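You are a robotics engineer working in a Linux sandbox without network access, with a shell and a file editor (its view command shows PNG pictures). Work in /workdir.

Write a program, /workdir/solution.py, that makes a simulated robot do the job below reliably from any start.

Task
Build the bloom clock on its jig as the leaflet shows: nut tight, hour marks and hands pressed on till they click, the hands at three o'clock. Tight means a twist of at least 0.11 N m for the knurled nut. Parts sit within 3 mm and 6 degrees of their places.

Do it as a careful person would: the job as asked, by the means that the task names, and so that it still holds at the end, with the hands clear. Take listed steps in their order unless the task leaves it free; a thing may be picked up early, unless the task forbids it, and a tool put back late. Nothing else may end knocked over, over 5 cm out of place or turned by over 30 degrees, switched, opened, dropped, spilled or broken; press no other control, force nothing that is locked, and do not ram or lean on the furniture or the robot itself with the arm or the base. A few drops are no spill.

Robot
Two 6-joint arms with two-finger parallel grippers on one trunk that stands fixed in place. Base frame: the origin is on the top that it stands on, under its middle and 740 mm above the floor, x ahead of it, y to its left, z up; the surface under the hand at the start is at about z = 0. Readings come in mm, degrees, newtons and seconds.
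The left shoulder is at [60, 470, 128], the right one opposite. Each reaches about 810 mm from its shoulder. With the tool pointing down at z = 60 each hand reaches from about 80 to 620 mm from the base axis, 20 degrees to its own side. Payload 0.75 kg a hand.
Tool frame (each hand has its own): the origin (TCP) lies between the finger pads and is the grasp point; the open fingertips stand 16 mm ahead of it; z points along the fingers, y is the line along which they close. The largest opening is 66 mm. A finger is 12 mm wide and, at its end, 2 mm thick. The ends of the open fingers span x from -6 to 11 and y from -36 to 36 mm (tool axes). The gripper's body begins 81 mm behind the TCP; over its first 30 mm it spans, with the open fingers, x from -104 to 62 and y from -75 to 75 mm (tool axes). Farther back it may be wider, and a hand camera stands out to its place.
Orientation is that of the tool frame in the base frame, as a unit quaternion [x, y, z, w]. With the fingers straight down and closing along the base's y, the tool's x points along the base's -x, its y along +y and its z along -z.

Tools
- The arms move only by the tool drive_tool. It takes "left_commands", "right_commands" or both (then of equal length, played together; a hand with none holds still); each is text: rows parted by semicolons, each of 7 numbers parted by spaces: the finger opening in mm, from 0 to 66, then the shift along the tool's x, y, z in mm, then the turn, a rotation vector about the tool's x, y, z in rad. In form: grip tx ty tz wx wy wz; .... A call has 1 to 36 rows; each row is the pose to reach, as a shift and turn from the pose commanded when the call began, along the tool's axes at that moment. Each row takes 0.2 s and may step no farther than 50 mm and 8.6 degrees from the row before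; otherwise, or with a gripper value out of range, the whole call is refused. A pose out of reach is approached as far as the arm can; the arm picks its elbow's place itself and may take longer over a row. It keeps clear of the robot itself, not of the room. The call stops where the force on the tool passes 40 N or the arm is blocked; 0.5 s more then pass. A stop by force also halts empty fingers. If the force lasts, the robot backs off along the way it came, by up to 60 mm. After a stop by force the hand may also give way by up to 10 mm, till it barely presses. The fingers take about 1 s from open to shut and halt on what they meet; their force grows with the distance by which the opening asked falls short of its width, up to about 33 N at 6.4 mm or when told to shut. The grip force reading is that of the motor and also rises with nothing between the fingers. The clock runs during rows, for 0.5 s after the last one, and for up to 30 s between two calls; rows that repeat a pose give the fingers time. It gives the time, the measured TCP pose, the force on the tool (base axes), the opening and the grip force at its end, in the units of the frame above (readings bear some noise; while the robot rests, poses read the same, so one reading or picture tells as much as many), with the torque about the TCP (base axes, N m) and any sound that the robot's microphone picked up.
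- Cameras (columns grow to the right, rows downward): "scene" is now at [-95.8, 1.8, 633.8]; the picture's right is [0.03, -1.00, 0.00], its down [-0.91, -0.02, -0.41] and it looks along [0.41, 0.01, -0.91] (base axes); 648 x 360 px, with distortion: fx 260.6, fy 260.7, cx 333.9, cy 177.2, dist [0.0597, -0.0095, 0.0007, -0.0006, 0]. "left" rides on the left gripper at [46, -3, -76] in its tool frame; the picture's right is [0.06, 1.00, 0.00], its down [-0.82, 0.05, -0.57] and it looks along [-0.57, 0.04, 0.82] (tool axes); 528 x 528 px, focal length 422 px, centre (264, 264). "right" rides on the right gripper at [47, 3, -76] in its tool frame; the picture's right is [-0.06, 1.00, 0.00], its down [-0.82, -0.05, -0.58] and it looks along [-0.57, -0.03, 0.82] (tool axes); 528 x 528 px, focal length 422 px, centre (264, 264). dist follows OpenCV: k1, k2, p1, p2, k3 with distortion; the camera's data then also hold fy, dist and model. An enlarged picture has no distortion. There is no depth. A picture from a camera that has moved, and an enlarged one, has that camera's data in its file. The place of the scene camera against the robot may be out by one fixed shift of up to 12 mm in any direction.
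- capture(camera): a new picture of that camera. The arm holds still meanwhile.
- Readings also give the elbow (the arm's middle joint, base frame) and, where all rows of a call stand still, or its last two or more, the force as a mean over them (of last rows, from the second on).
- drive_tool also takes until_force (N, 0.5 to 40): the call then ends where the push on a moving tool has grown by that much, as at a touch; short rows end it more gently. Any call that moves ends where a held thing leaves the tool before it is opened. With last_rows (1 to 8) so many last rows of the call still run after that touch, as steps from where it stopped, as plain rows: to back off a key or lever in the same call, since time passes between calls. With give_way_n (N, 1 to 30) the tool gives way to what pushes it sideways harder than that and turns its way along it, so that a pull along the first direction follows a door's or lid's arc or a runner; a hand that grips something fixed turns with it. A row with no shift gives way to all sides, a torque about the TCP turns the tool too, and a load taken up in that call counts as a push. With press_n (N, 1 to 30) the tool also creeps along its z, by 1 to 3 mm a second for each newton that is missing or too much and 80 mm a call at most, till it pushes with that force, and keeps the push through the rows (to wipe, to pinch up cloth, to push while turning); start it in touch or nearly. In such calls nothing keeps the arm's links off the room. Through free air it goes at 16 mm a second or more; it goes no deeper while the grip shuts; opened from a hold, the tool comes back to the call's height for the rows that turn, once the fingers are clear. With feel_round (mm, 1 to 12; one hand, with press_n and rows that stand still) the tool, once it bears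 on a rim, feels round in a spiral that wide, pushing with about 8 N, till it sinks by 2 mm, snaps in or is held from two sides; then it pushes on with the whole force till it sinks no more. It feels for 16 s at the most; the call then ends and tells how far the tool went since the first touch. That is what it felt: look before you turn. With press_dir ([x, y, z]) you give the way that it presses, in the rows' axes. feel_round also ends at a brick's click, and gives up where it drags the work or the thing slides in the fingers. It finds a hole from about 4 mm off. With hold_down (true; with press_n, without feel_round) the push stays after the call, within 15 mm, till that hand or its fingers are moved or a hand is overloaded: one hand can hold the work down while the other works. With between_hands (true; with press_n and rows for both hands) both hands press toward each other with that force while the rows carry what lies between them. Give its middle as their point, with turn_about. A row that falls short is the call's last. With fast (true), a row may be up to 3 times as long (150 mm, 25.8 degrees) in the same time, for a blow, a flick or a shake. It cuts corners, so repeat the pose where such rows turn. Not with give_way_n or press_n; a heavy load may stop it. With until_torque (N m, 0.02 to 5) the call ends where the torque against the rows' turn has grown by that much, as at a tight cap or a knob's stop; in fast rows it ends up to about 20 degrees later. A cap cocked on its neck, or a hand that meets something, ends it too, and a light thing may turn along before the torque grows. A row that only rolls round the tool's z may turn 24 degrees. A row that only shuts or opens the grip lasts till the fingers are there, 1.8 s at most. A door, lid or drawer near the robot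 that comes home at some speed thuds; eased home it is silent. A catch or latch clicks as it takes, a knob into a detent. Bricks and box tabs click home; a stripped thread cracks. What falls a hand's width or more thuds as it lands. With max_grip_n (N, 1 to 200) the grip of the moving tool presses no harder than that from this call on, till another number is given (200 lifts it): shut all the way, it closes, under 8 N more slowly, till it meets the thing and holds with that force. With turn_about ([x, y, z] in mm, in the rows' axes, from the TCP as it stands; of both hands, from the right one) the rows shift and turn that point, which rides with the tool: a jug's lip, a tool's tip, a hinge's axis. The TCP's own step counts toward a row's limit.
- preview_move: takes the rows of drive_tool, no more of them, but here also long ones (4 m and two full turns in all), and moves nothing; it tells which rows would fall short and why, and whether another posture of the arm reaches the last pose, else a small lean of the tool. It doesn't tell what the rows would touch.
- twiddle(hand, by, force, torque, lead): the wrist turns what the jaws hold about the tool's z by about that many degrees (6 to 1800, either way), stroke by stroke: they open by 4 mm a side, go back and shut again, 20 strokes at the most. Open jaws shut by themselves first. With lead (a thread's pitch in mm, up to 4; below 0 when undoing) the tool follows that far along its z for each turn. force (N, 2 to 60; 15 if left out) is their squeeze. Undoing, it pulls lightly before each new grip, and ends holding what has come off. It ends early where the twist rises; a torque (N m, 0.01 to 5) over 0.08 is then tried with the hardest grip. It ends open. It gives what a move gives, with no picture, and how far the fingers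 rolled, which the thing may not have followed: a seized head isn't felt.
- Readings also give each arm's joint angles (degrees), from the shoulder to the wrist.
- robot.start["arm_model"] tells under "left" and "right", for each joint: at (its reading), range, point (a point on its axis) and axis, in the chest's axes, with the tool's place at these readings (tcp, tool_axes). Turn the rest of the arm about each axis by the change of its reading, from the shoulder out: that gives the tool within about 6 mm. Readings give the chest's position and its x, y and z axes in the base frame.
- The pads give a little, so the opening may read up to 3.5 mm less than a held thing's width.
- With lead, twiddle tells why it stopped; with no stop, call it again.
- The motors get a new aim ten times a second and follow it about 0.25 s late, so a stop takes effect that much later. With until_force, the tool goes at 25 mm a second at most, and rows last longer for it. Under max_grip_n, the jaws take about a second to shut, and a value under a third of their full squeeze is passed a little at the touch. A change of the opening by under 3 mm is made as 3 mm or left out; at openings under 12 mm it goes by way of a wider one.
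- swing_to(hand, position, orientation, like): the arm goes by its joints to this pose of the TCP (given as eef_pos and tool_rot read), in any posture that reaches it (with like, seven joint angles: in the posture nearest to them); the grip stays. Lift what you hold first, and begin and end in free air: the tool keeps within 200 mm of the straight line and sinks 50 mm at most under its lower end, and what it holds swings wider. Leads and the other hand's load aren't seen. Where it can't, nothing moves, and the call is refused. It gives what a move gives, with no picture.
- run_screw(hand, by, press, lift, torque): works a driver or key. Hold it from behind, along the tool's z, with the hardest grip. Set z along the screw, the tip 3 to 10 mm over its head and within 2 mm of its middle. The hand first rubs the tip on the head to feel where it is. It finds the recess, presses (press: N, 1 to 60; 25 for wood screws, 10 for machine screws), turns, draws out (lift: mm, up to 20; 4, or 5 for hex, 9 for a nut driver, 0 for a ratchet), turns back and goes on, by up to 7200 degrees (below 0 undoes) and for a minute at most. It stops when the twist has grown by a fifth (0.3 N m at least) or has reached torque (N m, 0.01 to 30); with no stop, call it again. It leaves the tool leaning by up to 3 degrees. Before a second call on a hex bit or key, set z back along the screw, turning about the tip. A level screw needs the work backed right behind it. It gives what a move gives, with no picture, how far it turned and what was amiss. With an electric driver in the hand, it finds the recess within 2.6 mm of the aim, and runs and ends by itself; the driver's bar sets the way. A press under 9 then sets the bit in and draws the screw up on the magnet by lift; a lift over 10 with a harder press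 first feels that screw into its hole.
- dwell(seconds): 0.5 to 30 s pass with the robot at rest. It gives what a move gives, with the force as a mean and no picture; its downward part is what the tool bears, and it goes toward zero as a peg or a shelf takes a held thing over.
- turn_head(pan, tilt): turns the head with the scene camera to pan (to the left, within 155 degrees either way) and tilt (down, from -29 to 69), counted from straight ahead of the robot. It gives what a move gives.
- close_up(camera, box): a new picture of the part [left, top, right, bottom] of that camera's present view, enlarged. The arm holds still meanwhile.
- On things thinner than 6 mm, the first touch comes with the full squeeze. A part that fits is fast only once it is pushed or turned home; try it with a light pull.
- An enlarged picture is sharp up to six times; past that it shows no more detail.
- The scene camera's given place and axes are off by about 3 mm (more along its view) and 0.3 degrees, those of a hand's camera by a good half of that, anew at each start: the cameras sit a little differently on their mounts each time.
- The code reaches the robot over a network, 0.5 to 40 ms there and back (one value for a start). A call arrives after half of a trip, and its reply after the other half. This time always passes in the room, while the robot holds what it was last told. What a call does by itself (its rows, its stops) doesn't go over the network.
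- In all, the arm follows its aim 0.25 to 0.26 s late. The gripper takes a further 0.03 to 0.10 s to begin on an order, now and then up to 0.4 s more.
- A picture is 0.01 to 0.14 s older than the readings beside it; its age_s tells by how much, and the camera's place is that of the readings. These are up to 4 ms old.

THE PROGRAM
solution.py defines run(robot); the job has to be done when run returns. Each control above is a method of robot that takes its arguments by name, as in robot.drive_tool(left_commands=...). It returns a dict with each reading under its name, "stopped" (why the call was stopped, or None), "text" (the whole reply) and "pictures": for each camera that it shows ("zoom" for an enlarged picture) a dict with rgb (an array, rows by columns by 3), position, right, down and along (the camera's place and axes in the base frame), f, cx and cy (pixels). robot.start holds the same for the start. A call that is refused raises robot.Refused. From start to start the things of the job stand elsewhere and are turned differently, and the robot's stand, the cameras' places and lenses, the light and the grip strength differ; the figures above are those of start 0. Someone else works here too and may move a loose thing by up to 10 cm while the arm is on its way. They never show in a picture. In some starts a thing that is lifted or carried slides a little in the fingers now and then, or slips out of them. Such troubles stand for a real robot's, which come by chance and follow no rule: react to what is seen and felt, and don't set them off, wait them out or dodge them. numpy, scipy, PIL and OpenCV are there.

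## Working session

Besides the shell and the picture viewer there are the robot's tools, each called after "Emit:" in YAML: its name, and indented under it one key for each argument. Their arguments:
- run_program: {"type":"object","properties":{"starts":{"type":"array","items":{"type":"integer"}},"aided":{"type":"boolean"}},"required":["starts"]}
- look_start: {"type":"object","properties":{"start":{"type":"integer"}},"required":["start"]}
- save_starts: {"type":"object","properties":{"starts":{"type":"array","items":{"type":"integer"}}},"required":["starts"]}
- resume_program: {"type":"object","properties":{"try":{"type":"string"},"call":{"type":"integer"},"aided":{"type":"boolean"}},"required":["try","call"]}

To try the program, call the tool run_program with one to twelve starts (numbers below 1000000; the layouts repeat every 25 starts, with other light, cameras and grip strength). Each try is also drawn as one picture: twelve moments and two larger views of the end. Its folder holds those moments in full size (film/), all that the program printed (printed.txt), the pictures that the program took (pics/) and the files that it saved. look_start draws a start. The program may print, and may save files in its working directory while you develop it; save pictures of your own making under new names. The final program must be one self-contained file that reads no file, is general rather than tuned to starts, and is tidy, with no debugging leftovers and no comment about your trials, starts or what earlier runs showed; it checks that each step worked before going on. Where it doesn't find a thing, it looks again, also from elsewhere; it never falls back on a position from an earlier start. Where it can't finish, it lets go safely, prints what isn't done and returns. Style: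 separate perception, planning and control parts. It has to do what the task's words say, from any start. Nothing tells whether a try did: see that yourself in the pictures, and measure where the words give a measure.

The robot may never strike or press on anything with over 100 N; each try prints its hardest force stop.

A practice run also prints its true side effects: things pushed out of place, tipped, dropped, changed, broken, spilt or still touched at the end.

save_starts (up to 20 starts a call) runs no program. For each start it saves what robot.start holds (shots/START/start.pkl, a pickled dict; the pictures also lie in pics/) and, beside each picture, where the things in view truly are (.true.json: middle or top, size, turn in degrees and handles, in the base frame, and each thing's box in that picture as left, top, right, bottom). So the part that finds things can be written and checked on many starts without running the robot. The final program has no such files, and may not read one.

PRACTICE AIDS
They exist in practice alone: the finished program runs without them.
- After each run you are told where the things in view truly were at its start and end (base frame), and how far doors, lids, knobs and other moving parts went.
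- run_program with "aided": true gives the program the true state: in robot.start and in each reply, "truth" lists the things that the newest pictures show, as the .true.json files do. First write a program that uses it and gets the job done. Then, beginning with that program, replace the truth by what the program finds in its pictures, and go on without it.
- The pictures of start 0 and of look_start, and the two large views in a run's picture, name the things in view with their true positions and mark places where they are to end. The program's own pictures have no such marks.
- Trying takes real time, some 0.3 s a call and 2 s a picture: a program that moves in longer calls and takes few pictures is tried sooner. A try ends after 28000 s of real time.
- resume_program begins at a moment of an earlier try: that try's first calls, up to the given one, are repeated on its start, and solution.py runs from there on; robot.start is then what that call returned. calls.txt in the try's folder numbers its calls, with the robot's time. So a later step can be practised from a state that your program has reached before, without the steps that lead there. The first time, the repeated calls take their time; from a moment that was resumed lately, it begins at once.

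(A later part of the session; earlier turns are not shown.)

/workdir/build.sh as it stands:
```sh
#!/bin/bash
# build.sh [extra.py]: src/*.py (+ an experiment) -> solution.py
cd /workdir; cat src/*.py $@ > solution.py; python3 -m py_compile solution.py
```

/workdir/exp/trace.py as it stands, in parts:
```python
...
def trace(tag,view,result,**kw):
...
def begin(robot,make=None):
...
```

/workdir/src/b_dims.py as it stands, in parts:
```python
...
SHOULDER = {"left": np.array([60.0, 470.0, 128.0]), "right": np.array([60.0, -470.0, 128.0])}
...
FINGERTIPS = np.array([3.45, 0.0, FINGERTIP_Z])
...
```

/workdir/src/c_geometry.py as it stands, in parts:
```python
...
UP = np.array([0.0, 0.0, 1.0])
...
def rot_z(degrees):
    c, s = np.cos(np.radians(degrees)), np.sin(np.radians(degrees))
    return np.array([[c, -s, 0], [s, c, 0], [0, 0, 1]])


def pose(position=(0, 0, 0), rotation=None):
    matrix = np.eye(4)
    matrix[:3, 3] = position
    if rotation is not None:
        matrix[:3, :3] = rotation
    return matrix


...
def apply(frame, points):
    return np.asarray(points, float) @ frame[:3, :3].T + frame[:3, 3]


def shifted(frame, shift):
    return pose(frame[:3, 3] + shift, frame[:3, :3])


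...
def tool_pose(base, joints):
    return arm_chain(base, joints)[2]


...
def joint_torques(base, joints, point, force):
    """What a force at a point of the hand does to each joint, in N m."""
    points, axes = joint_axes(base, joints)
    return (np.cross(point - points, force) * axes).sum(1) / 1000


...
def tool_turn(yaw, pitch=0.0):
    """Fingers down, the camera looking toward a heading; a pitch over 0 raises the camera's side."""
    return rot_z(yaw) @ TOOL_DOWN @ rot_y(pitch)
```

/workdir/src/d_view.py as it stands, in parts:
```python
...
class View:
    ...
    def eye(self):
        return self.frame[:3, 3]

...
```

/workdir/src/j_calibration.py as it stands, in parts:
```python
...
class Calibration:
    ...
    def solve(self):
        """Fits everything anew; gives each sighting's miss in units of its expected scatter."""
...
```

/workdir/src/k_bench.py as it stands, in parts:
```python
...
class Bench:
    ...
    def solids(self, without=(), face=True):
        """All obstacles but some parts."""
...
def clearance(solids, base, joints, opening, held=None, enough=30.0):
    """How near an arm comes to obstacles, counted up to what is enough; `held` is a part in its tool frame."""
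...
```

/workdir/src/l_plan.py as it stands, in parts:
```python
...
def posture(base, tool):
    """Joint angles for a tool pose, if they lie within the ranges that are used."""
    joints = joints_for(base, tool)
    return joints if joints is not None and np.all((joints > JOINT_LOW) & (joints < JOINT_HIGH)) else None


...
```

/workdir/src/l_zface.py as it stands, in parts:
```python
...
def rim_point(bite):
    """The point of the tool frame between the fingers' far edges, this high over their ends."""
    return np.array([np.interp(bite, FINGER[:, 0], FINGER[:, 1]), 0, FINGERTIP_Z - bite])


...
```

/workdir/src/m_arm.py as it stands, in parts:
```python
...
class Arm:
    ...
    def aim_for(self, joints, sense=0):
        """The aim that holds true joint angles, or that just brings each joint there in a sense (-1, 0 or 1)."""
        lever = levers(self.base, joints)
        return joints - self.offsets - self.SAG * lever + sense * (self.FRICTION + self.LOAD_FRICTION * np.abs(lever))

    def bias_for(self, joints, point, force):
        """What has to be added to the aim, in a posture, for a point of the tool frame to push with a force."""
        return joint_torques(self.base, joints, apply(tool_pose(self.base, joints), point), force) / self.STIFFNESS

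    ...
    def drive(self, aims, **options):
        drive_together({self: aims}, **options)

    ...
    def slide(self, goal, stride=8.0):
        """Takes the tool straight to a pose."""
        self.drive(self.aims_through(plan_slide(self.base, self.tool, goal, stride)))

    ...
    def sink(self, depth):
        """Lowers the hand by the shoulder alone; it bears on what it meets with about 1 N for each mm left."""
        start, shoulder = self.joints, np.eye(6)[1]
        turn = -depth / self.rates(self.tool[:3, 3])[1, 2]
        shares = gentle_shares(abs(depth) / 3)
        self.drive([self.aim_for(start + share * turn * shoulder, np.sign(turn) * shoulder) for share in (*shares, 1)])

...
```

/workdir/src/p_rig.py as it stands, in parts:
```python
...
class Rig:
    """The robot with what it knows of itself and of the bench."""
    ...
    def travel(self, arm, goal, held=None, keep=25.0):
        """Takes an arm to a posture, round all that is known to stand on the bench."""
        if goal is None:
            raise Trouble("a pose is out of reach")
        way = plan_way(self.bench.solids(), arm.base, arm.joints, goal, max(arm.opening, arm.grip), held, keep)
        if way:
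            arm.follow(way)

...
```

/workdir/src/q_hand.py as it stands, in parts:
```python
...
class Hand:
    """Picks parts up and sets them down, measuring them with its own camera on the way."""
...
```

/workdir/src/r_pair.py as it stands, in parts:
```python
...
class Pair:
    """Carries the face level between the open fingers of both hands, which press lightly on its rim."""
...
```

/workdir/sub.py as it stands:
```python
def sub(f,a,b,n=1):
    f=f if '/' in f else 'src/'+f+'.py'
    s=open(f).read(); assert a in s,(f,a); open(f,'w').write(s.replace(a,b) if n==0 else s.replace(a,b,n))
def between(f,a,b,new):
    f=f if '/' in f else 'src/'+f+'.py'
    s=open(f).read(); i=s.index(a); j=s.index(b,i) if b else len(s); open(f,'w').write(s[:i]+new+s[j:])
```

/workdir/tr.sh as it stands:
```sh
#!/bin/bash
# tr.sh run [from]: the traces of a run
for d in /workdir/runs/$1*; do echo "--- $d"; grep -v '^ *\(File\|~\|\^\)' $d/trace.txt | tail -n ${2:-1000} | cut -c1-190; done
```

```bash
cd /workdir; ./tr.sh 025; tail -30 runs/025_start0/drive.txt; cut -d' ' -f1-14 runs/025_start0/tau.txt
```

```text
--- /workdir/runs/025_start0
 20 t=192 face scene off=[-0.2  -0.09  0.42] turn=[-0.01  0.1  -0.02]
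 21 t=199 bearing b=90.0
 22 t=199 face scene off=[-0.46 -1.49  1.76] turn=[-0.18 -0.04  0.  ]
 23 t=202 face scene off=[-0.7 -2.6 -3.5] turn=[ 2.76 -2.17 -0.01]
 24 t=206 face scene off=[-2.45  2.48 -1.63] turn=[-0.74  1.21 -0.02]
 25 t=208 face scene off=[-2.74  1.38 -1.2 ] turn=[-0.24  1.43 -0.19]
 26 t=210 face scene off=[-2.03  0.77 -1.11] turn=[-0.14  1.32 -0.17]
 27 t=212 face scene off=[-1.99  0.67 -0.98] turn=[-0.09  1.3  -0.16]
 28 t=214 face scene off=[-2.95  1.17 -1.04] turn=[-0.37  1.62 -0.16]
 29 t=216 face scene off=[-2.79  1.25 -1.07] turn=[-0.43  1.61 -0.24]
187.7 l n=25 [306.26 265.4   88.32] q=[-24.9   1.9 120.4 -28.2  65.2 112.4] F=[ 0.1 -0.2 -1.9] op=49.9 gf=0.1  
192.5 r n=21 [191.91  93.54  88.8 ] q=[ 80.3  32.8  72.1 -13.7  52.1  30.4] F=[-0.7 -5.4 -2.2] op=49.9 gf=0.1  
194.9 l n=9 [305.93 265.4   47.82] q=[-24.9   6.6 123.7 -30.3  58.3 116.9] F=[-0.2  0.5 -0.5] op=49.9 gf=0.0  
194.9 r n=9 [192.1   94.33  48.36] q=[ 80.3  35.5  75.5 -15.3  46.   32.5] F=[0.4 2.4 0. ] op=49.9 gf=0.0  
197.1 l n=8 [301.65 257.85  48.12] q=[-26.4   6.5 123.9 -30.9  57.6 115.9] F=[-1.   0.7 -2.2] op=49.9 gf=0.1  
197.1 r n=8 [196.39 100.73  47.82] q=[ 79.9  36.9  73.2 -15.   46.7  31.7] F=[ 0.   0.3 -1.1] op=49.9 gf=0.1  
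199.2 l n=8 [301.3  256.47  48.44] q=[-26.5   6.5 123.9 -31.2  57.5 116.1] F=[ 8.8  9.6 -1.7] op=50.1 gf=0.0  
199.2 r n=8 [196.57 100.72  48.2 ] q=[ 79.9  36.9  73.  -15.   47.   31.3] F=[ -8.3 -16.4  -2.2] op=49.9 gf=0.5  
202.2 l n=12 [300.54 254.84 122.48] q=[-26.5  -1.5 117.4 -28.3  70.1 108.6] F=[ 5.8  9.9 -2.1] op=50.4 gf=1.2  
202.2 r n=12 [196.13  99.9  111.98] q=[ 80.1  33.5  66.2 -13.2  57.6  28.3] F=[ -8.  -13.   -4.7] op=50.2 gf=0.9  
206.4 l n=18 [305.57  39.07 117.81] q=[-54.9  17.   93.1 -19.4  50.7  44. ] F=[-5.5 19.6 -6.5] op=50.6 gf=1.8  
206.4 r n=18 [ 308.57 -148.53  119.76] q=[ 43.    2.3 112.   25.6  49.9 -61.7] F=[ 5.9 -4.3  0.6] op=50.4 gf=1.9  
208.1 l n=5 [306.01  37.91 118.96] q=[-55.   16.9  93.  -19.2  50.6  44. ] F=[ 1.   9.8 -0.4] op=50.6 gf=1.6  
208.1 r n=5 [ 308.23 -149.67  119.5 ] q=[ 43.    2.3 111.9  25.2  50.4 -61.3] F=[ 4.3 -9.1 -1.1] op=50.4 gf=2.0  
209.9 l n=6 [306.52  37.52 119.26] q=[-54.9  17.   92.9 -19.2  50.5  44.1] F=[ 0.9  6.4 -0.9] op=50.6 gf=2.1  
209.9 r n=6 [ 308.84 -150.29  119.59] q=[ 42.9   2.2 111.9  25.2  50.3 -61.4] F=[ 2.8 -3.2 -1.3] op=50.4 gf=1.9  
211.7 l n=6 [306.53  37.33 119.44] q=[-55.   16.9  92.9 -19.2  50.4  44. ] F=[3.  8.7 0.5] op=50.6 gf=1.6  
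211.7 r n=6 [ 308.84 -150.39  119.69] q=[ 42.9   2.2 111.9  25.1  50.3 -61.4] F=[ 2.2 -9.9 -2. ] op=50.2 gf=1.5  
214.1 l n=9 [305.63  37.19 119.1 ] q=[-55.   17.   92.9 -19.5  50.6  44.2] F=[ 6.3 20.4  4.4] op=50.4 gf=0.9  
214.1 r n=9 [ 308.05 -149.99  119.9 ] q=[ 42.9   2.2 111.9  25.4  50.5 -61.3] F=[  1.4 -26.2  -0.1] op=50.2 gf=0.8  
216.5 l n=9 [305.82  37.7  119.08] q=[-54.9  16.9  93.  -19.4  50.6  44.2] F=[-2.4 16.7 -3. ] op=50.6 gf=1.5  
216.5 r n=9 [ 307.97 -149.81  120.12] q=[ 42.9   2.2 112.   25.5  50.4 -61.4] F=[  0.8 -11.7  -2.5] op=50.4 gf=1.8  
187.700 0.000 -0.001 -0.487 -0.299 -0.021 0.171 -0.017 -0.042 0.025 0.057 -0.114 -0.083 0.176
192.500 1.000 0.333 -1.341 -2.059 -0.160 -0.983 -0.020 0.089 0.031 0.203 -0.272 -0.530 0.116
194.900 0.000 -0.041 -0.271 -0.340 -0.134 -0.125 -0.004 -0.039 -0.028 -0.007 -0.067 -0.047 0.143
194.900 1.000 0.023 -0.101 0.405 -0.058 0.120 -0.075 0.038 -0.038 0.167 -0.015 -0.255 -0.024
197.100 0.000 -0.012 -0.528 -0.673 -0.254 0.136 -0.047 -0.146 -0.038 0.050 0.064 -0.035 -0.024
197.100 1.000 -0.054 -0.624 -0.312 -0.099 -0.015 -0.010 -0.045 0.208 -0.437 0.229 0.172 -0.145
199.200 0.000 -3.971 -0.349 0.776 -2.101 1.231 -0.202 -1.297 -0.030 0.083 -1.993 0.393 -0.223
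199.200 1.000 -2.427 -2.393 -5.454 -1.212 -2.744 -0.019 -0.866 0.097 -0.412 -0.951 -0.857 0.270
202.200 0.000 -3.615 -0.308 -0.042 -2.204 0.821 -0.184 -1.312 0.073 0.049 -1.826 0.256 -0.567
202.200 1.000 -2.669 -2.974 -5.016 -1.377 -2.704 -0.019 -0.947 -0.420 -0.948 -0.759 -0.438 -0.004
206.400 0.000 -2.339 -3.103 -7.356 -1.453 -3.400 -0.053 -1.127 -0.013 -0.653 -1.001 -1.027 -0.220
206.400 1.000 2.689 -0.090 0.280 1.169 0.262 0.134 1.044 -0.200 -0.307 0.922 -0.203 0.774
208.100 0.000 -2.588 -0.803 -2.787 -1.134 -1.758 -0.097 -1.017 0.004 -0.489 -1.202 -0.855 -0.178
208.100 1.000 3.614 -0.386 -1.206 1.601 -0.043 0.033 1.081 -0.245 -0.175 1.257 -0.694 0.440
209.900 0.000 -1.823 -0.669 -1.833 -0.750 -0.987 -0.068 -0.564 -0.025 -0.321 -0.333 -0.490 -0.314
209.900 1.000 1.688 -0.653 -0.593 0.577 -0.003 -0.090 0.648 -0.170 -0.169 0.291 -0.382 0.491
211.700 0.000 -3.251 -0.102 -1.672 -1.096 -1.066 -0.068 -1.009 0.010 -0.448 -1.215 -0.673 -0.184
211.700 1.000 3.058 -0.825 -2.195 1.533 -0.613 0.082 1.173 -0.152 -0.250 1.344 -0.606 0.497
214.100 0.000 -7.366 1.686 -2.571 -2.899 -1.999 -0.372 -2.314 -0.062 -0.661 -3.094 -1.675 -0.448
214.100 1.000 6.802 0.165 -4.807 3.762 -1.767 0.330 2.513 -0.157 -0.440 3.935 -1.295 0.390
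216.500 0.000 -2.863 -1.585 -5.239 -1.372 -2.700 -0.093 -1.041 0.001 -0.490 -1.010 -0.858 -0.387
216.500 1.000 3.166 -0.968 -2.970 1.639 -0.914 0.011 1.172 -0.106 -0.299 0.946 -0.662 0.536
```

```bash
cd /workdir; python3 - <<'EOF'
exec(open('/workdir/exp/dev.py').read())
D=np.loadtxt('runs/025_start0/tau.txt')[6:]
rows=[]
for l,r in zip(D[::2],D[1::2]):
    bl,br=pose(SHOULDER['left']),pose(SHOULDER['right']); ql,qr=l[14:],r[14:]
    pl,pr=apply(tool_pose(bl,ql),rim_point(10)),apply(tool_pose(br,qr),rim_point(10))
    # force exerted by left hand = f, by right = -f
    A=np.array([[joint_torques(bl,ql,pl,e)[0] for e in np.eye(3)[:2]],[-joint_torques(br,qr,pr,e)[0] for e in np.eye(3)[:2]]])
    f=np.r_[np.linalg.solve(A,[l[2],r[2]]),0]; print(l[0],f)
    for b,q,p,ff,d in ((bl,ql,pl,f,l),(br,qr,pr,-f,r)):
        rows.append((joint_torques(b,q,p,ff),joint_torques(b,q,p,UP),d[8:14]))
T,W,E=map(np.array,zip(*rows))
for j in range(6):
    k=np.linalg.lstsq(np.c_[T[:,j],W[:,j]],E[:,j],rcond=None)[0]; print(j,'K',1/k[0],'w',k[1]/k[0],'res',np.std(E[:,j]-np.c_[T[:,j],W[:,j]]@k), 'range',np.abs(T[:,j]).max())
print(np.c_[T[:,[1,2,4]],E[:,[1,2,4]]])
EOF
```

```text
199.2 [ -6.79 -10.5    0.  ]
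202.2 [-6.81 -8.92  0.  ]
206.4 [  0.34 -10.25   0.  ]
208.1 [  1.2  -12.82   0.  ]
209.9 [-0.25 -7.03  0.  ]
211.7 [ -0.38 -12.65   0.  ]
214.1 [ -1.02 -28.46   0.  ]
216.5 [  0.27 -12.27   0.  ]
0 K 2.871337605905617 w 0.0 res 0.13376775003090785 range 7.366
1 K -3.752494704711437 w -1.0972252905229587 res 0.1162597063878472 range 0.9271463722679569
2 K 14.685815912604179 w 9.007227992181553 res 0.18835267554174887 range 6.484351817497874
3 K 0.7825856112428884 w -6.86728944266991 res 0.1943857894900672 range 3.411954251459912
4 K 2.1492427971901904 w 0.3938498035231242 res 0.16701080655199063 range 3.5541915804755777
5 K -0.10044767433883067 w 187.3738928418741 res 0.36710191844885737 range 0.0070785186321413104
[[ 0.12  0.52  0.97 -0.03  0.08  0.39]
 [-0.93 -3.28 -1.96  0.1  -0.41 -0.86]
 [ 0.02  0.66  0.78  0.07  0.05  0.26]
 [-0.17 -2.33 -1.73 -0.42 -0.95 -0.44]
 [-0.15 -2.46 -1.39 -0.01 -0.65 -1.03]
 [-0.05 -2.06 -0.85 -0.2  -0.31 -0.2 ]
 [-0.18 -3.2  -1.85  0.   -0.49 -0.85]
 [-0.06 -2.4  -0.94 -0.24 -0.17 -0.69]
 [-0.09 -1.6  -0.88 -0.03 -0.32 -0.49]
 [-0.04 -1.52 -0.67 -0.17 -0.17 -0.38]
 [-0.16 -2.89 -1.59  0.01 -0.45 -0.67]
 [-0.07 -2.71 -1.2  -0.15 -0.25 -0.61]
 [-0.36 -6.48 -3.55 -0.06 -0.66 -1.68]
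 [-0.15 -6.14 -2.73 -0.16 -0.44 -1.29]
 [-0.16 -2.91 -1.64  0.   -0.49 -0.86]
 [-0.06 -2.48 -1.04 -0.11 -0.3  -0.66]]
```

```bash
cd /workdir; cat > exp/e13.py <<'EOF'
def make(robot):
    rig=Rig(robot); rig.extra=dict(hand=Hand(rig,'right'),pair=Pair(rig)); return rig
def job(robot):
    rig,stage=begin(robot,make); B=rig.bench; a=rig.arms['right']
    S=[s for s in B.solids() if not (s.radius is None and len(s.planes)==1 and s.planes[0,2]==1)]
    for r,pitch in ((460,0),(330,0),(540,-20)):
        opts=[]
        for b in range(-10,100,4):
            turn=tool_turn(b,pitch); t=pose(a.base[:3,3]*[1,1,0]+rot_z(b)@[r,0,5]-turn@FINGERTIPS,turn); q=posture(a.base,t)
            if q is not None: opts.append((clearance(S,a.base,q,0,None,60),b,t))
        c,b,t=max(opts,key=lambda o:o[0]); trace('spot',None,None,c=c,b=b,r=r)
        if c<15: continue
        a.grip=0; rig.travel(a,posture(a.base,shifted(t,25*UP))); a.slide(t); a.sink(7)
        q0=a.joints; base=a.aim_for(q0,np.eye(6)[1])
        for f in (0,1.5,3,4.5,6,7.5,4.5,1.5):
            a.drive([base+a.bias_for(q0,FINGERTIPS,-f*UP)]*4)
            F=np.array(a.reply['right_wrist_force']); trace('p',None,None,f=f,F=F,T=a.reply['right_ft_torque'],dq=a.joints-q0,e=a.aim-a.aim_for(a.joints),lev=joint_torques(a.base,q0,apply(a.tool,FINGERTIPS),-UP)[[1,2,4]])
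            if F[2]>30: break
        a.slide(shifted(a.tool,40*UP))
EOF
./build.sh exp/trace.py exp/e13.py
```

```text
(no output)
```

Emit:
resume_program:
  try: "023_start0"
  call: 154

```text
start 0: the program ran to its end; ended at 240 s after 36 calls; force stops 0; side effects: none; picture: runs/026_start0/film.png
truly, at the start (base frame, mm): clock movement middle [197.0, -165.0, 25.0], turned 7.0 degrees; rubber washer middle [353.0, -357.0, 23.0], turned -90.0 degrees; painted clock face middle [250.0, 177.0, 48.0], turned -124.0 degrees; knurled nut middle [252.0, -284.0, 5.0], turned -14.0 degrees; large hour mark middle [427.0, -141.0, 7.0], turned -92.0 degrees; small hour mark middle [233.0, -239.0, 7.0], turned -153.0 degrees; large hour mark middle [454.0, -228.0, 7.0], turned -1.0 degrees; small hour mark middle [317.0, -283.0, 14.0], turned -90.0 degrees; small hour mark middle [269.0, -338.0, 7.0], turned -66.0 degrees; large hour mark middle [494.0, -352.0, 7.0], turned 22.0 degrees; small hour mark middle [272.0, -184.0, 7.0], turned 124.0 degrees; small hour mark middle [353.0, -247.0, 14.0], turned -90.0 degrees; large hour mark middle [389.0, -319.0, 14.0], turned -90.0 degrees; small hour mark middle [353.0, -283.0, 14.0], turned -90.0 degrees; small hour mark middle [466.0, -282.0, 7.0], turned -144.0 degrees; hour hand middle [148.0, -296.0, 4.0], turned 35.0 degrees
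truly, at the end (base frame, mm): clock movement middle [307.0, -61.0, 65.0], turned 0.0 degrees; rubber washer middle [307.0, -61.0, 58.0], turned -60.0 degrees; painted clock face middle [250.0, 177.0, 48.0], turned -124.0 degrees; knurled nut middle [252.0, -284.0, 5.0], turned -14.0 degrees; large hour mark middle [427.0, -141.0, 7.0], turned -92.0 degrees; small hour mark middle [233.0, -239.0, 7.0], turned -153.0 degrees; large hour mark middle [454.0, -228.0, 7.0], turned -1.0 degrees; large hour mark middle [494.0, -352.0, 7.0], turned 22.0 degrees; small hour mark middle [272.0, -184.0, 7.0], turned 124.0 degrees; small hour mark middle [353.0, -247.0, 14.0], turned -90.0 degrees; large hour mark middle [389.0, -319.0, 14.0], turned -90.0 degrees; hour hand middle [148.0, -296.0, 4.0], turned 35.0 degrees; minute hand middle [218.0, -434.0, 4.0], turned -146.0 degrees; oak frame strip middle [312.0, 359.0, 11.0], turned 180.0 degrees; oak frame strip middle [308.0, 411.0, 11.0], turned -1.0 degrees; pin holder middle [353.0, -283.0, 13.0], turned -90.0 degrees
resumed /workdir/ckpt/023_start0_154_181.6.pkl 181.6
```

```bash
cd /workdir; cat runs/026_start0/trace.txt
```

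```text
 20 t=182 spot c=53.7 b=2.0 r=460.0
 21 t=190 p f=0.0 F=[-6.1 -0.3  5.3] T=[ 0.02 -0.34 -0.01] dq=[0. 0. 0. 0. 0. 0.] e=[0.   1.08 0.   0.   0.   0.  ] lev=[ 0.46  0.26 -0.01]
 22 t=191 p f=1.5 F=[-2.7  0.4  6.4] T=[-0.03  0.05  0.  ] dq=[0. 0. 0. 0. 0. 0.] e=[-0.    1.23  0.1   0.   -0.01 -0.  ] lev=[ 0.46  0.26 -0.01]
 23 t=193 p f=3.0 F=[-8.3  0.1  7.1] T=[ 0.04 -0.4  -0.01] dq=[0. 0. 0. 0. 0. 0.] e=[-0.    1.38  0.19  0.   -0.02 -0.  ] lev=[ 0.46  0.26 -0.01]
 24 t=194 p f=4.5 F=[ 0.8 -0.3 10.8] T=[ 0.02  0.15 -0.01] dq=[0. 0. 0. 0. 0. 0.] e=[-0.    1.53  0.29  0.   -0.04 -0.  ] lev=[ 0.46  0.26 -0.01]
 25 t=195 p f=6.0 F=[-5.2 -0.1  8.3] T=[-0.03 -0.47  0.  ] dq=[0. 0. 0. 0. 0. 0.] e=[-0.    1.68  0.39  0.   -0.05 -0.  ] lev=[ 0.46  0.26 -0.01]
 26 t=197 p f=7.5 F=[ 3.2  0.  12.2] T=[-0.06  0.23  0.01] dq=[0. 0. 0. 0. 0. 0.] e=[-0.    1.83  0.49  0.   -0.06 -0.  ] lev=[ 0.46  0.26 -0.01]
 27 t=198 p f=4.5 F=[ 6.2  0.7 10.7] T=[ 0.06  0.31 -0.02] dq=[ 0.    0.01  0.01 -0.   -0.01  0.  ] e=[-0.    1.52  0.29  0.   -0.02 -0.  ] lev=[ 0.46  0.26 -0.01]
 28 t=199 p f=1.5 F=[ 1.9 -0.4  7.7] T=[ 0.1   0.25 -0.03] dq=[ 0.    0.01  0.01 -0.   -0.01  0.  ] e=[-0.    1.22  0.09  0.    0.   -0.  ] lev=[ 0.46  0.26 -0.01]
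 29 t=202 spot c=55.26 b=6.0 r=330.0
 30 t=209 p f=0.0 F=[ 1.3 -0.5  8.4] T=[ 0.08  0.16 -0.05] dq=[ 0.07  0.03 -0.02 -0.14 -0.    0.16] e=[-0.07  0.84  0.02  0.14  0.   -0.16] lev=[ 0.33  0.22 -0.01]
 31 t=210 p f=1.5 F=[2.3 1.  8.5] T=[ 0.01  0.34 -0.07] dq=[ 0.09  0.02 -0.   -0.14 -0.01  0.18] e=[-0.09  0.96  0.08  0.14 -0.01 -0.18] lev=[ 0.33  0.22 -0.01]
 32 t=212 p f=3.0 F=[0.1 0.5 7.4] T=[ 0.04 -0.07  0.01] dq=[ 0.09  0.01 -0.01 -0.14  0.01  0.18] e=[-0.09  1.08  0.17  0.15 -0.04 -0.18] lev=[ 0.33  0.22 -0.01]
 33 t=213 p f=4.5 F=[ 4.3 -0.5 10.5] T=[ 0.    0.37 -0.08] dq=[ 0.09  0.01 -0.01 -0.14  0.01  0.18] e=[-0.09  1.19  0.25  0.15 -0.05 -0.18] lev=[ 0.33  0.22 -0.01]
 34 t=214 p f=6.0 F=[-2.4  0.9  9.9] T=[ 0.   -0.25 -0.02] dq=[ 0.02  0.   -0.    0.    0.    0.02] e=[-0.02  1.3   0.33  0.01 -0.06 -0.02] lev=[ 0.33  0.22 -0.01]
 35 t=216 p f=7.5 F=[ 3.4  1.1 13.2] T=[-0.06  0.24 -0.01] dq=[ 0.02  0.   -0.    0.    0.    0.02] e=[-0.02  1.41  0.42  0.01 -0.07 -0.02] lev=[ 0.33  0.22 -0.01]
 36 t=217 p f=4.5 F=[-1.8  0.4  7.9] T=[ 0.05 -0.42  0.  ] dq=[ 0.02  0.   -0.    0.    0.    0.02] e=[-0.02  1.19  0.25  0.01 -0.04 -0.02] lev=[ 0.33  0.22 -0.01]
 37 t=218 p f=1.5 F=[-4.3  0.2  4.1] T=[ 0.06 -0.41  0.03] dq=[ 0.02  0.   -0.    0.    0.    0.02] e=[-0.02  0.98  0.09  0.   -0.02 -0.02] lev=[ 0.33  0.22 -0.01]
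 38 t=221 spot c=55.1 b=2.0 r=540.0
 39 t=229 p f=0.0 F=[-10.2   0.    1. ] T=[ 0.11 -0.38 -0.01] dq=[0. 0. 0. 0. 0. 0.] e=[0.   1.12 0.   0.   0.   0.  ] lev=[0.54 0.33 0.07]
 40 t=230 p f=1.5 F=[3.3 0.6 8. ] T=[ 0.05  0.42 -0.04] dq=[ 0.04  0.01  0.   -0.16 -0.01  0.03] e=[-0.04  1.28  0.12  0.16  0.17 -0.03] lev=[0.54 0.33 0.07]
 41 t=231 p f=3.0 F=[ 5.1 -0.1  9. ] T=[ 0.04  0.41 -0.05] dq=[ 0.04  0.01  0.   -0.16 -0.01  0.03] e=[-0.04  1.46  0.25  0.16  0.34 -0.03] lev=[0.54 0.33 0.07]
 42 t=233 p f=4.5 F=[3.2 1.4 7.3] T=[-0.04  0.09 -0.03] dq=[ 0.05 -0.01  0.03 -0.19 -0.02  0.17] e=[-0.05  1.65  0.34  0.19  0.51 -0.17] lev=[0.54 0.33 0.07]
 43 t=234 p f=6.0 F=[ 0.4 -1.2  8.8] T=[ 0.12 -0.24 -0.06] dq=[ 0.04 -0.02  0.03 -0.16 -0.01  0.03] e=[-0.04  1.84  0.47  0.16  0.66 -0.03] lev=[0.54 0.33 0.07]
 44 t=235 p f=7.5 F=[-1.9  0.5  7.5] T=[ 0.04 -0.57  0.03] dq=[ 0.04 -0.02  0.03 -0.16 -0.01  0.03] e=[-0.04  2.01  0.6   0.16  0.82 -0.03] lev=[0.54 0.33 0.07]
 45 t=237 p f=4.5 F=[ 2.  -0.4  9.1] T=[-0.07 -0.04  0.01] dq=[-0.01 -0.01  0.04  0.03 -0.03 -0.14] e=[ 0.01  1.65  0.34 -0.03  0.52  0.14] lev=[0.54 0.33 0.07]
 46 t=238 p f=1.5 F=[-8.7  0.   3.6] T=[ 0.03 -0.44  0.01] dq=[-0.01 -0.    0.    0.03 -0.   -0.14] e=[ 0.01  1.29  0.12 -0.03  0.17  0.14] lev=[0.54 0.33 0.07]
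```

```bash
cd /workdir; python3 - <<'EOF'
from sub import *
between('exp/e13.py','        for f in (0,1.5','        a.slide(shifted(a.tool,40','''        a.STIFFNESS=np.array([2.9,4.6,6,.95,2.15,.7])
        for f,g in ((0,0),(10,0),(18,0),(18,8),(18,-8),(24,0),(24,0),(10,0),(10,10),(10,-10)):
            a.drive([a.aim]+[base+a.bias_for(q0,FINGERTIPS,rot_z(b)@[g,0,-f])]*7)
            F=np.array(a.reply['right_wrist_force']); trace('p',None,None,f=[f,g],F=F@rot_z(b),T=np.array(a.reply['right_ft_torque'])@rot_z(b),dq=(a.joints-q0)[[1,2,4]],e=(a.aim-a.aim_for(a.joints))[[1,2,4]],lev=joint_torques(a.base,q0,apply(a.tool,FINGERTIPS),-UP)[[1,2,4]])
            if F[2]>33: break
        open('trace.txt','a').write(''.join(l+'\\n' for l in a.reply['text'].split('\\n') if 'force' in l))
''')
EOF
./build.sh exp/trace.py exp/e13.py
```

```text
(no output)
```

Emit:
resume_program:
  try: "023_start0"
  call: 154

```text
start 0: the program ran to its end; ended at 270 s after 42 calls; force stops 0; side effects: none; picture: runs/027_start0/film.png
truly, at the start (base frame, mm): clock movement middle [197.0, -165.0, 25.0], turned 7.0 degrees; rubber washer middle [353.0, -357.0, 23.0], turned -90.0 degrees; painted clock face middle [250.0, 177.0, 48.0], turned -124.0 degrees; knurled nut middle [252.0, -284.0, 5.0], turned -14.0 degrees; large hour mark middle [427.0, -141.0, 7.0], turned -92.0 degrees; small hour mark middle [233.0, -239.0, 7.0], turned -153.0 degrees; large hour mark middle [454.0, -228.0, 7.0], turned -1.0 degrees; small hour mark middle [317.0, -283.0, 14.0], turned -90.0 degrees; small hour mark middle [269.0, -338.0, 7.0], turned -66.0 degrees; large hour mark middle [494.0, -352.0, 7.0], turned 22.0 degrees; small hour mark middle [272.0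, -184.0, 7.0], turned 124.0 degrees; small hour mark middle [353.0, -247.0, 14.0], turned -90.0 degrees; large hour mark middle [389.0, -319.0, 14.0], turned -90.0 degrees; small hour mark middle [353.0, -283.0, 14.0], turned -90.0 degrees; small hour mark middle [466.0, -282.0, 7.0], turned -144.0 degrees; hour hand middle [148.0, -296.0, 4.0], turned 35.0 degrees
truly, at the end (base frame, mm): clock movement middle [307.0, -61.0, 65.0], turned 0.0 degrees; rubber washer middle [307.0, -61.0, 58.0], turned -60.0 degrees; painted clock face middle [250.0, 177.0, 48.0], turned -124.0 degrees; knurled nut middle [252.0, -284.0, 5.0], turned -14.0 degrees; large hour mark middle [427.0, -141.0, 7.0], turned -92.0 degrees; small hour mark middle [233.0, -239.0, 7.0], turned -153.0 degrees; large hour mark middle [454.0, -228.0, 7.0], turned -1.0 degrees; small hour mark middle [269.0, -338.0, 7.0], turned -66.0 degrees; large hour mark middle [494.0, -352.0, 7.0], turned 22.0 degrees; small hour mark middle [272.0, -184.0, 7.0], turned 124.0 degrees; small hour mark middle [353.0, -247.0, 14.0], turned -90.0 degrees; large hour mark middle [389.0, -319.0, 14.0], turned -90.0 degrees; hour hand middle [148.0, -296.0, 4.0], turned 35.0 degrees; minute hand middle [218.0, -434.0, 4.0], turned -146.0 degrees; oak frame strip middle [312.0, 359.0, 11.0], turned 180.0 degrees; oak frame strip middle [308.0, 411.0, 11.0], turned -1.0 degrees
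resumed /workdir/ckpt/023_start0_154_181.6.pkl 181.6
EXC
```

```bash
cd /workdir; cat runs/027_start0/trace.txt
```

```text
 20 t=182 spot c=53.7 b=2.0 r=460.0
 21 t=191 p f=[0. 0.] F=[-6.3   0.02  3.8 ] T=[ 0.03 -0.38 -0.02] dq=[ 0.07 -0.12  0.16] e=[ 1.01  0.12 -0.16] lev=[ 0.46  0.26 -0.  ]
 22 t=193 p f=[10.  0.] F=[ 0.73  0.88 14.6 ] T=[ 0.12  0.2  -0.08] dq=[-0.01  0.03 -0.01] e=[ 2.09  0.41 -0.01] lev=[ 0.46  0.26 -0.  ]
 23 t=195 p f=[18.  0.] F=[-1.47  0.75 19.5 ] T=[ 0.02 -0.25 -0.02] dq=[ 0.05 -0.09  0.15] e=[ 2.82  0.87 -0.19] lev=[ 0.46  0.26 -0.  ]
 24 t=197 p f=[18.  8.] F=[-10.09   0.35  20.9 ] T=[-0.03  0.02  0.04] dq=[ 0.06 -0.08  0.14] e=[ 2.6   0.39 -0.98] lev=[ 0.46  0.26 -0.  ]
 25 t=199 p f=[18. -8.] F=[13.14  0.94 22.9 ] T=[ 0.06  0.11 -0.07] dq=[-0.03  0.06 -0.03] e=[3.13 1.2  0.79] lev=[ 0.46  0.26 -0.  ]
 26 t=201 p f=[24.  0.] F=[ 3.87 -0.94 27.4 ] T=[ 0.16  0.21 -0.1 ] dq=[-0.03  0.06 -0.03] e=[ 3.51  0.98 -0.02] lev=[ 0.46  0.26 -0.  ]
 27 t=204 p f=[24.  0.] F=[ 2.39 -0.28 28.  ] T=[ 0.18  0.13 -0.04] dq=[-0.03  0.06 -0.02] e=[ 3.51  0.98 -0.03] lev=[ 0.46  0.26 -0.  ]
 28 t=206 p f=[10.  0.] F=[-8.48  0.7  11.4 ] T=[ 0.11 -0.46 -0.05] dq=[ 0.07 -0.12  0.16] e=[ 2.01  0.55 -0.18] lev=[ 0.46  0.26 -0.  ]
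 29 t=208 p f=[10. 10.] F=[-9.7   0.24 16.2 ] T=[-0.05  0.36 -0.01] dq=[ 0.03 -0.02  0.  ] e=[ 1.78 -0.14 -1.03] lev=[ 0.46  0.26 -0.  ]
 30 t=210 p f=[ 10. -10.] F=[10.01  0.15 12.8 ] T=[ 0.17 -0.44 -0.07] dq=[ 0.05 -0.09  0.17] e=[2.3  1.12 0.81] lev=[ 0.46  0.26 -0.  ]
left_wrist_force: [0.0, -0.4, 0.3]
left_mean force: [-0.02, 0.08, -0.13]
left_grasp_force: 0.1
right_wrist_force: [10.0, 0.5, 12.8]
right_mean force: [8.59, 0.47, 12.66]
right_grasp_force: 26.2
 31 t=212 spot c=55.26 b=6.0 r=330.0
 32 t=221 p f=[0. 0.] F=[-7.79  0.52  4.  ] T=[-0.06 -0.35  0.05] dq=[ 0.   -0.03  0.03] e=[ 0.87  0.03 -0.03] lev=[ 0.33  0.22 -0.01]
 33 t=223 p f=[10.  0.] F=[-0.74 -0.32 13.8 ] T=[ 0.1  -0.04 -0.04] dq=[0. 0. 0.] e=[ 1.59  0.37 -0.03] lev=[ 0.33  0.22 -0.01]
 34 t=225 p f=[18.  0.] F=[-0.9   0.09 20.2 ] T=[-0.02 -0.19 -0.04] dq=[0. 0. 0.] e=[ 2.16  0.66 -0.05] lev=[ 0.33  0.22 -0.01]
 35 t=227 p f=[18.  8.] F=[-11.62   0.42  21.5 ] T=[ 0.06 -0.14 -0.04] dq=[0. 0. 0.] e=[ 1.94  0.11 -0.86] lev=[ 0.33  0.22 -0.01]
 36 t=229 p f=[18. -8.] F=[11.56  0.9  23.8 ] T=[ 0.01  0.14 -0.02] dq=[-0.01  0.02 -0.01] e=[2.39 1.19 0.76] lev=[ 0.33  0.22 -0.01]
 37 t=231 p f=[24.  0.] F=[-2.98 -0.59 24.7 ] T=[ 0.13 -0.36 -0.06] dq=[-0.03  0.02  0.01] e=[ 2.62  0.87 -0.08] lev=[ 0.33  0.22 -0.01]
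 38 t=233 p f=[24.  0.] F=[-1.76 -1.42 25.3 ] T=[ 0.11 -0.35 -0.08] dq=[-0.03  0.02  0.01] e=[ 2.62  0.87 -0.08] lev=[ 0.33  0.22 -0.01]
 39 t=236 p f=[10.  0.] F=[ 3.05  1.29 16.  ] T=[-0.03  0.24 -0.03] dq=[0. 0. 0.] e=[ 1.59  0.37 -0.03] lev=[ 0.33  0.22 -0.01]
 40 t=238 p f=[10. 10.] F=[-16.5    0.83  12.8 ] T=[-0.03  0.08  0.03] dq=[ 0.06 -0.09  0.03] e=[ 1.26 -0.23 -1.06] lev=[ 0.33  0.22 -0.01]
 41 t=240 p f=[ 10. -10.] F=[ 7.36  1.14 13.2 ] T=[ 0.02 -0.35 -0.03] dq=[ 0.01 -0.05  0.03] e=[1.85 1.1  0.95] lev=[ 0.33  0.22 -0.01]
left_wrist_force: [0.5, 0.1, -0.6]
left_mean force: [0.12, -0.03, 0.17]
left_grasp_force: 0.0
right_wrist_force: [7.2, 1.9, 13.2]
right_mean force: [6.88, 1.56, 13.08]
right_grasp_force: 25.9
 42 t=242 spot c=55.1 b=2.0 r=540.0
 43 t=251 p f=[0. 0.] F=[-10.7    0.07   2.3 ] T=[ 0.07 -0.39 -0.06] dq=[ 0.05 -0.12  0.18] e=[ 1.07  0.12 -0.18] lev=[0.54 0.33 0.07]
 44 t=253 p f=[10.  0.] F=[ 5.32  0.51 16.  ] T=[ 0.13  0.44 -0.09] dq=[ 0.04 -0.08  0.15] e=[2.25 0.64 0.17] lev=[0.54 0.33 0.07]
 45 t=255 p f=[18.  0.] F=[ 2.82  0.4  22.5 ] T=[ 0.11  0.4  -0.07] dq=[-0.03  0.06 -0.03] e=[3.26 0.94 0.61] lev=[0.54 0.33 0.07]
 46 t=257 p f=[18.  8.] F=[-8.78  0.81 20.1 ] T=[ 0.04  0.02 -0.01] dq=[-0.01  0.04 -0.03] e=[ 3.02  0.5  -0.15] lev=[0.54 0.33 0.07]
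 47 t=259 p f=[18. -8.] F=[10.01  0.25 20.8 ] T=[ 0.12 -0.06 -0.05] dq=[-0.05  0.09 -0.05] e=[3.5  1.37 1.39] lev=[0.54 0.33 0.07]
 48 t=262 p f=[24.  0.] F=[ 0.69 -0.42 23.8 ] T=[ 0.13 -0.12 -0.09] dq=[-0.   -0.03  0.13] e=[3.93 1.36 0.65] lev=[0.54 0.33 0.07]
 49 t=264 p f=[24.  0.] F=[ 1.15  1.46 24.5 ] T=[ 0.14 -0.14 -0.05] dq=[-0.   -0.03  0.13] e=[3.93 1.36 0.65] lev=[0.54 0.33 0.07]
 50 t=266 p f=[10.  0.] F=[-8.12 -0.42 10.1 ] T=[ 0.07 -0.42  0.  ] dq=[ 0.05 -0.12  0.17] e=[2.24 0.67 0.15] lev=[0.54 0.33 0.07]
 51 t=268 p f=[10. 10.] F=[-12.2    0.33  13.1 ] T=[ 0.06  0.24 -0.02] dq=[ 0.08 -0.14  0.17] e=[ 1.95  0.12 -0.8 ] lev=[0.54 0.33 0.07]
 52 t=270 p f=[ 10. -10.] F=[ 3.92  0.46 12.  ] T=[ 0.01 -0.62 -0.02] dq=[ 0.09 -0.24  0.37] e=[2.47 1.38 0.9 ] lev=[0.54 0.33 0.07]
left_wrist_force: [-0.4, 0.3, -0.7]
left_mean force: [0.11, 0.11, 0.1]
left_grasp_force: 0.1
right_wrist_force: [3.9, 0.6, 12.0]
right_mean force: [4.39, 0.68, 11.68]
right_grasp_force: 26.2
Traceback (most recent call last):
  File "solution.py", line 2011, in run
    try: job(robot)
         ~~~^^^^^^^
  File "solution.py", line 2033, in job
    a.slide(shifted(a.tool,40*UP))
    ~~~~~~~^^^^^^^^^^^^^^^^^^^^^^^
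  File "solution.py", line 1521, in slide
    self.drive(self.aims_through(plan_slide(self.base, self.tool, goal, stride)))
    ~~~~~~~~~~^^^^^^^^^^^^^^^^^^^^^^^^^^^^^^^^^^^^^^^^^^^^^^^^^^^^^^^^^^^^^^^^^^^
  File "solution.py", line 1495, in drive
    drive_together({self: aims}, **options)
    ~~~~~~~~~~~~~~^^^^^^^^^^^^^^^^^^^^^^^^^
  File "solution.py", line 1956, in drive_together
    try: _drive(aims,**o)
         ~~~~~~^^^^^^^^^^
  File "solution.py", line 1584, in drive_together
    reply = robot.drive_tool(**{arm.side + "_commands": arm.rows(rows) for arm, rows in parts.items()}, **options)
  File "solution.py", line 1972, in call
    s.calls+=1; r=f(*a,**k)
                  ~^^^^^^^^
Refused: row 1 steps farther than a row can; nothing moved
```

```bash
cd /workdir; ls src exp; wc -l src/*.py exp/*.py
```

```text
exp:
base.py
calib.py
dev.py
e1.py
e10.py
e11.py
e12.py
e13.py
e2.py
e3.py
e4.py
e5.py
e6.py
e7.py
e8.py
e9.py
fitcal.py
fitcal2.py
fitcal3.py
rings.py
trace.py
vis.py

src:
a_head.py
b_dims.py
c_geometry.py
d_view.py
d_zedges.py
e_face.py
f_survey.py
g_close.py
j_calibration.py
k_bench.py
l_plan.py
l_transfer.py
l_zface.py
m_arm.py
n_cameras.py
p_rig.py
q_hand.py
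r_pair.py
    15 src/a_head.py
    76 src/b_dims.py
   155 src/c_geometry.py
   180 src/d_view.py
   118 src/d_zedges.py
    88 src/e_face.py
   145 src/f_survey.py
   131 src/g_close.py
    68 src/j_calibration.py
   149 src/k_bench.py
   152 src/l_plan.py
   114 src/l_transfer.py
    44 src/l_zface.py
   156 src/m_arm.py
    56 src/n_cameras.py
   110 src/p_rig.py
   100 src/q_hand.py
    76 src/r_pair.py
    43 exp/base.py
    39 exp/calib.py
    52 exp/dev.py
    25 exp/e1.py
    29 exp/e10.py
    22 exp/e11.py
    38 exp/e12.py
    21 exp/e13.py
    21 exp/e2.py
    24 exp/e3.py
    28 exp/e4.py
    24 exp/e5.py
    20 exp/e6.py
    19 exp/e7.py
    17 exp/e8.py
    11 exp/e9.py
    28 exp/fitcal.py
    19 exp/fitcal2.py
    36 exp/fitcal3.py
    38 exp/rings.py
    79 exp/trace.py
    26 exp/vis.py
  2592 total
```

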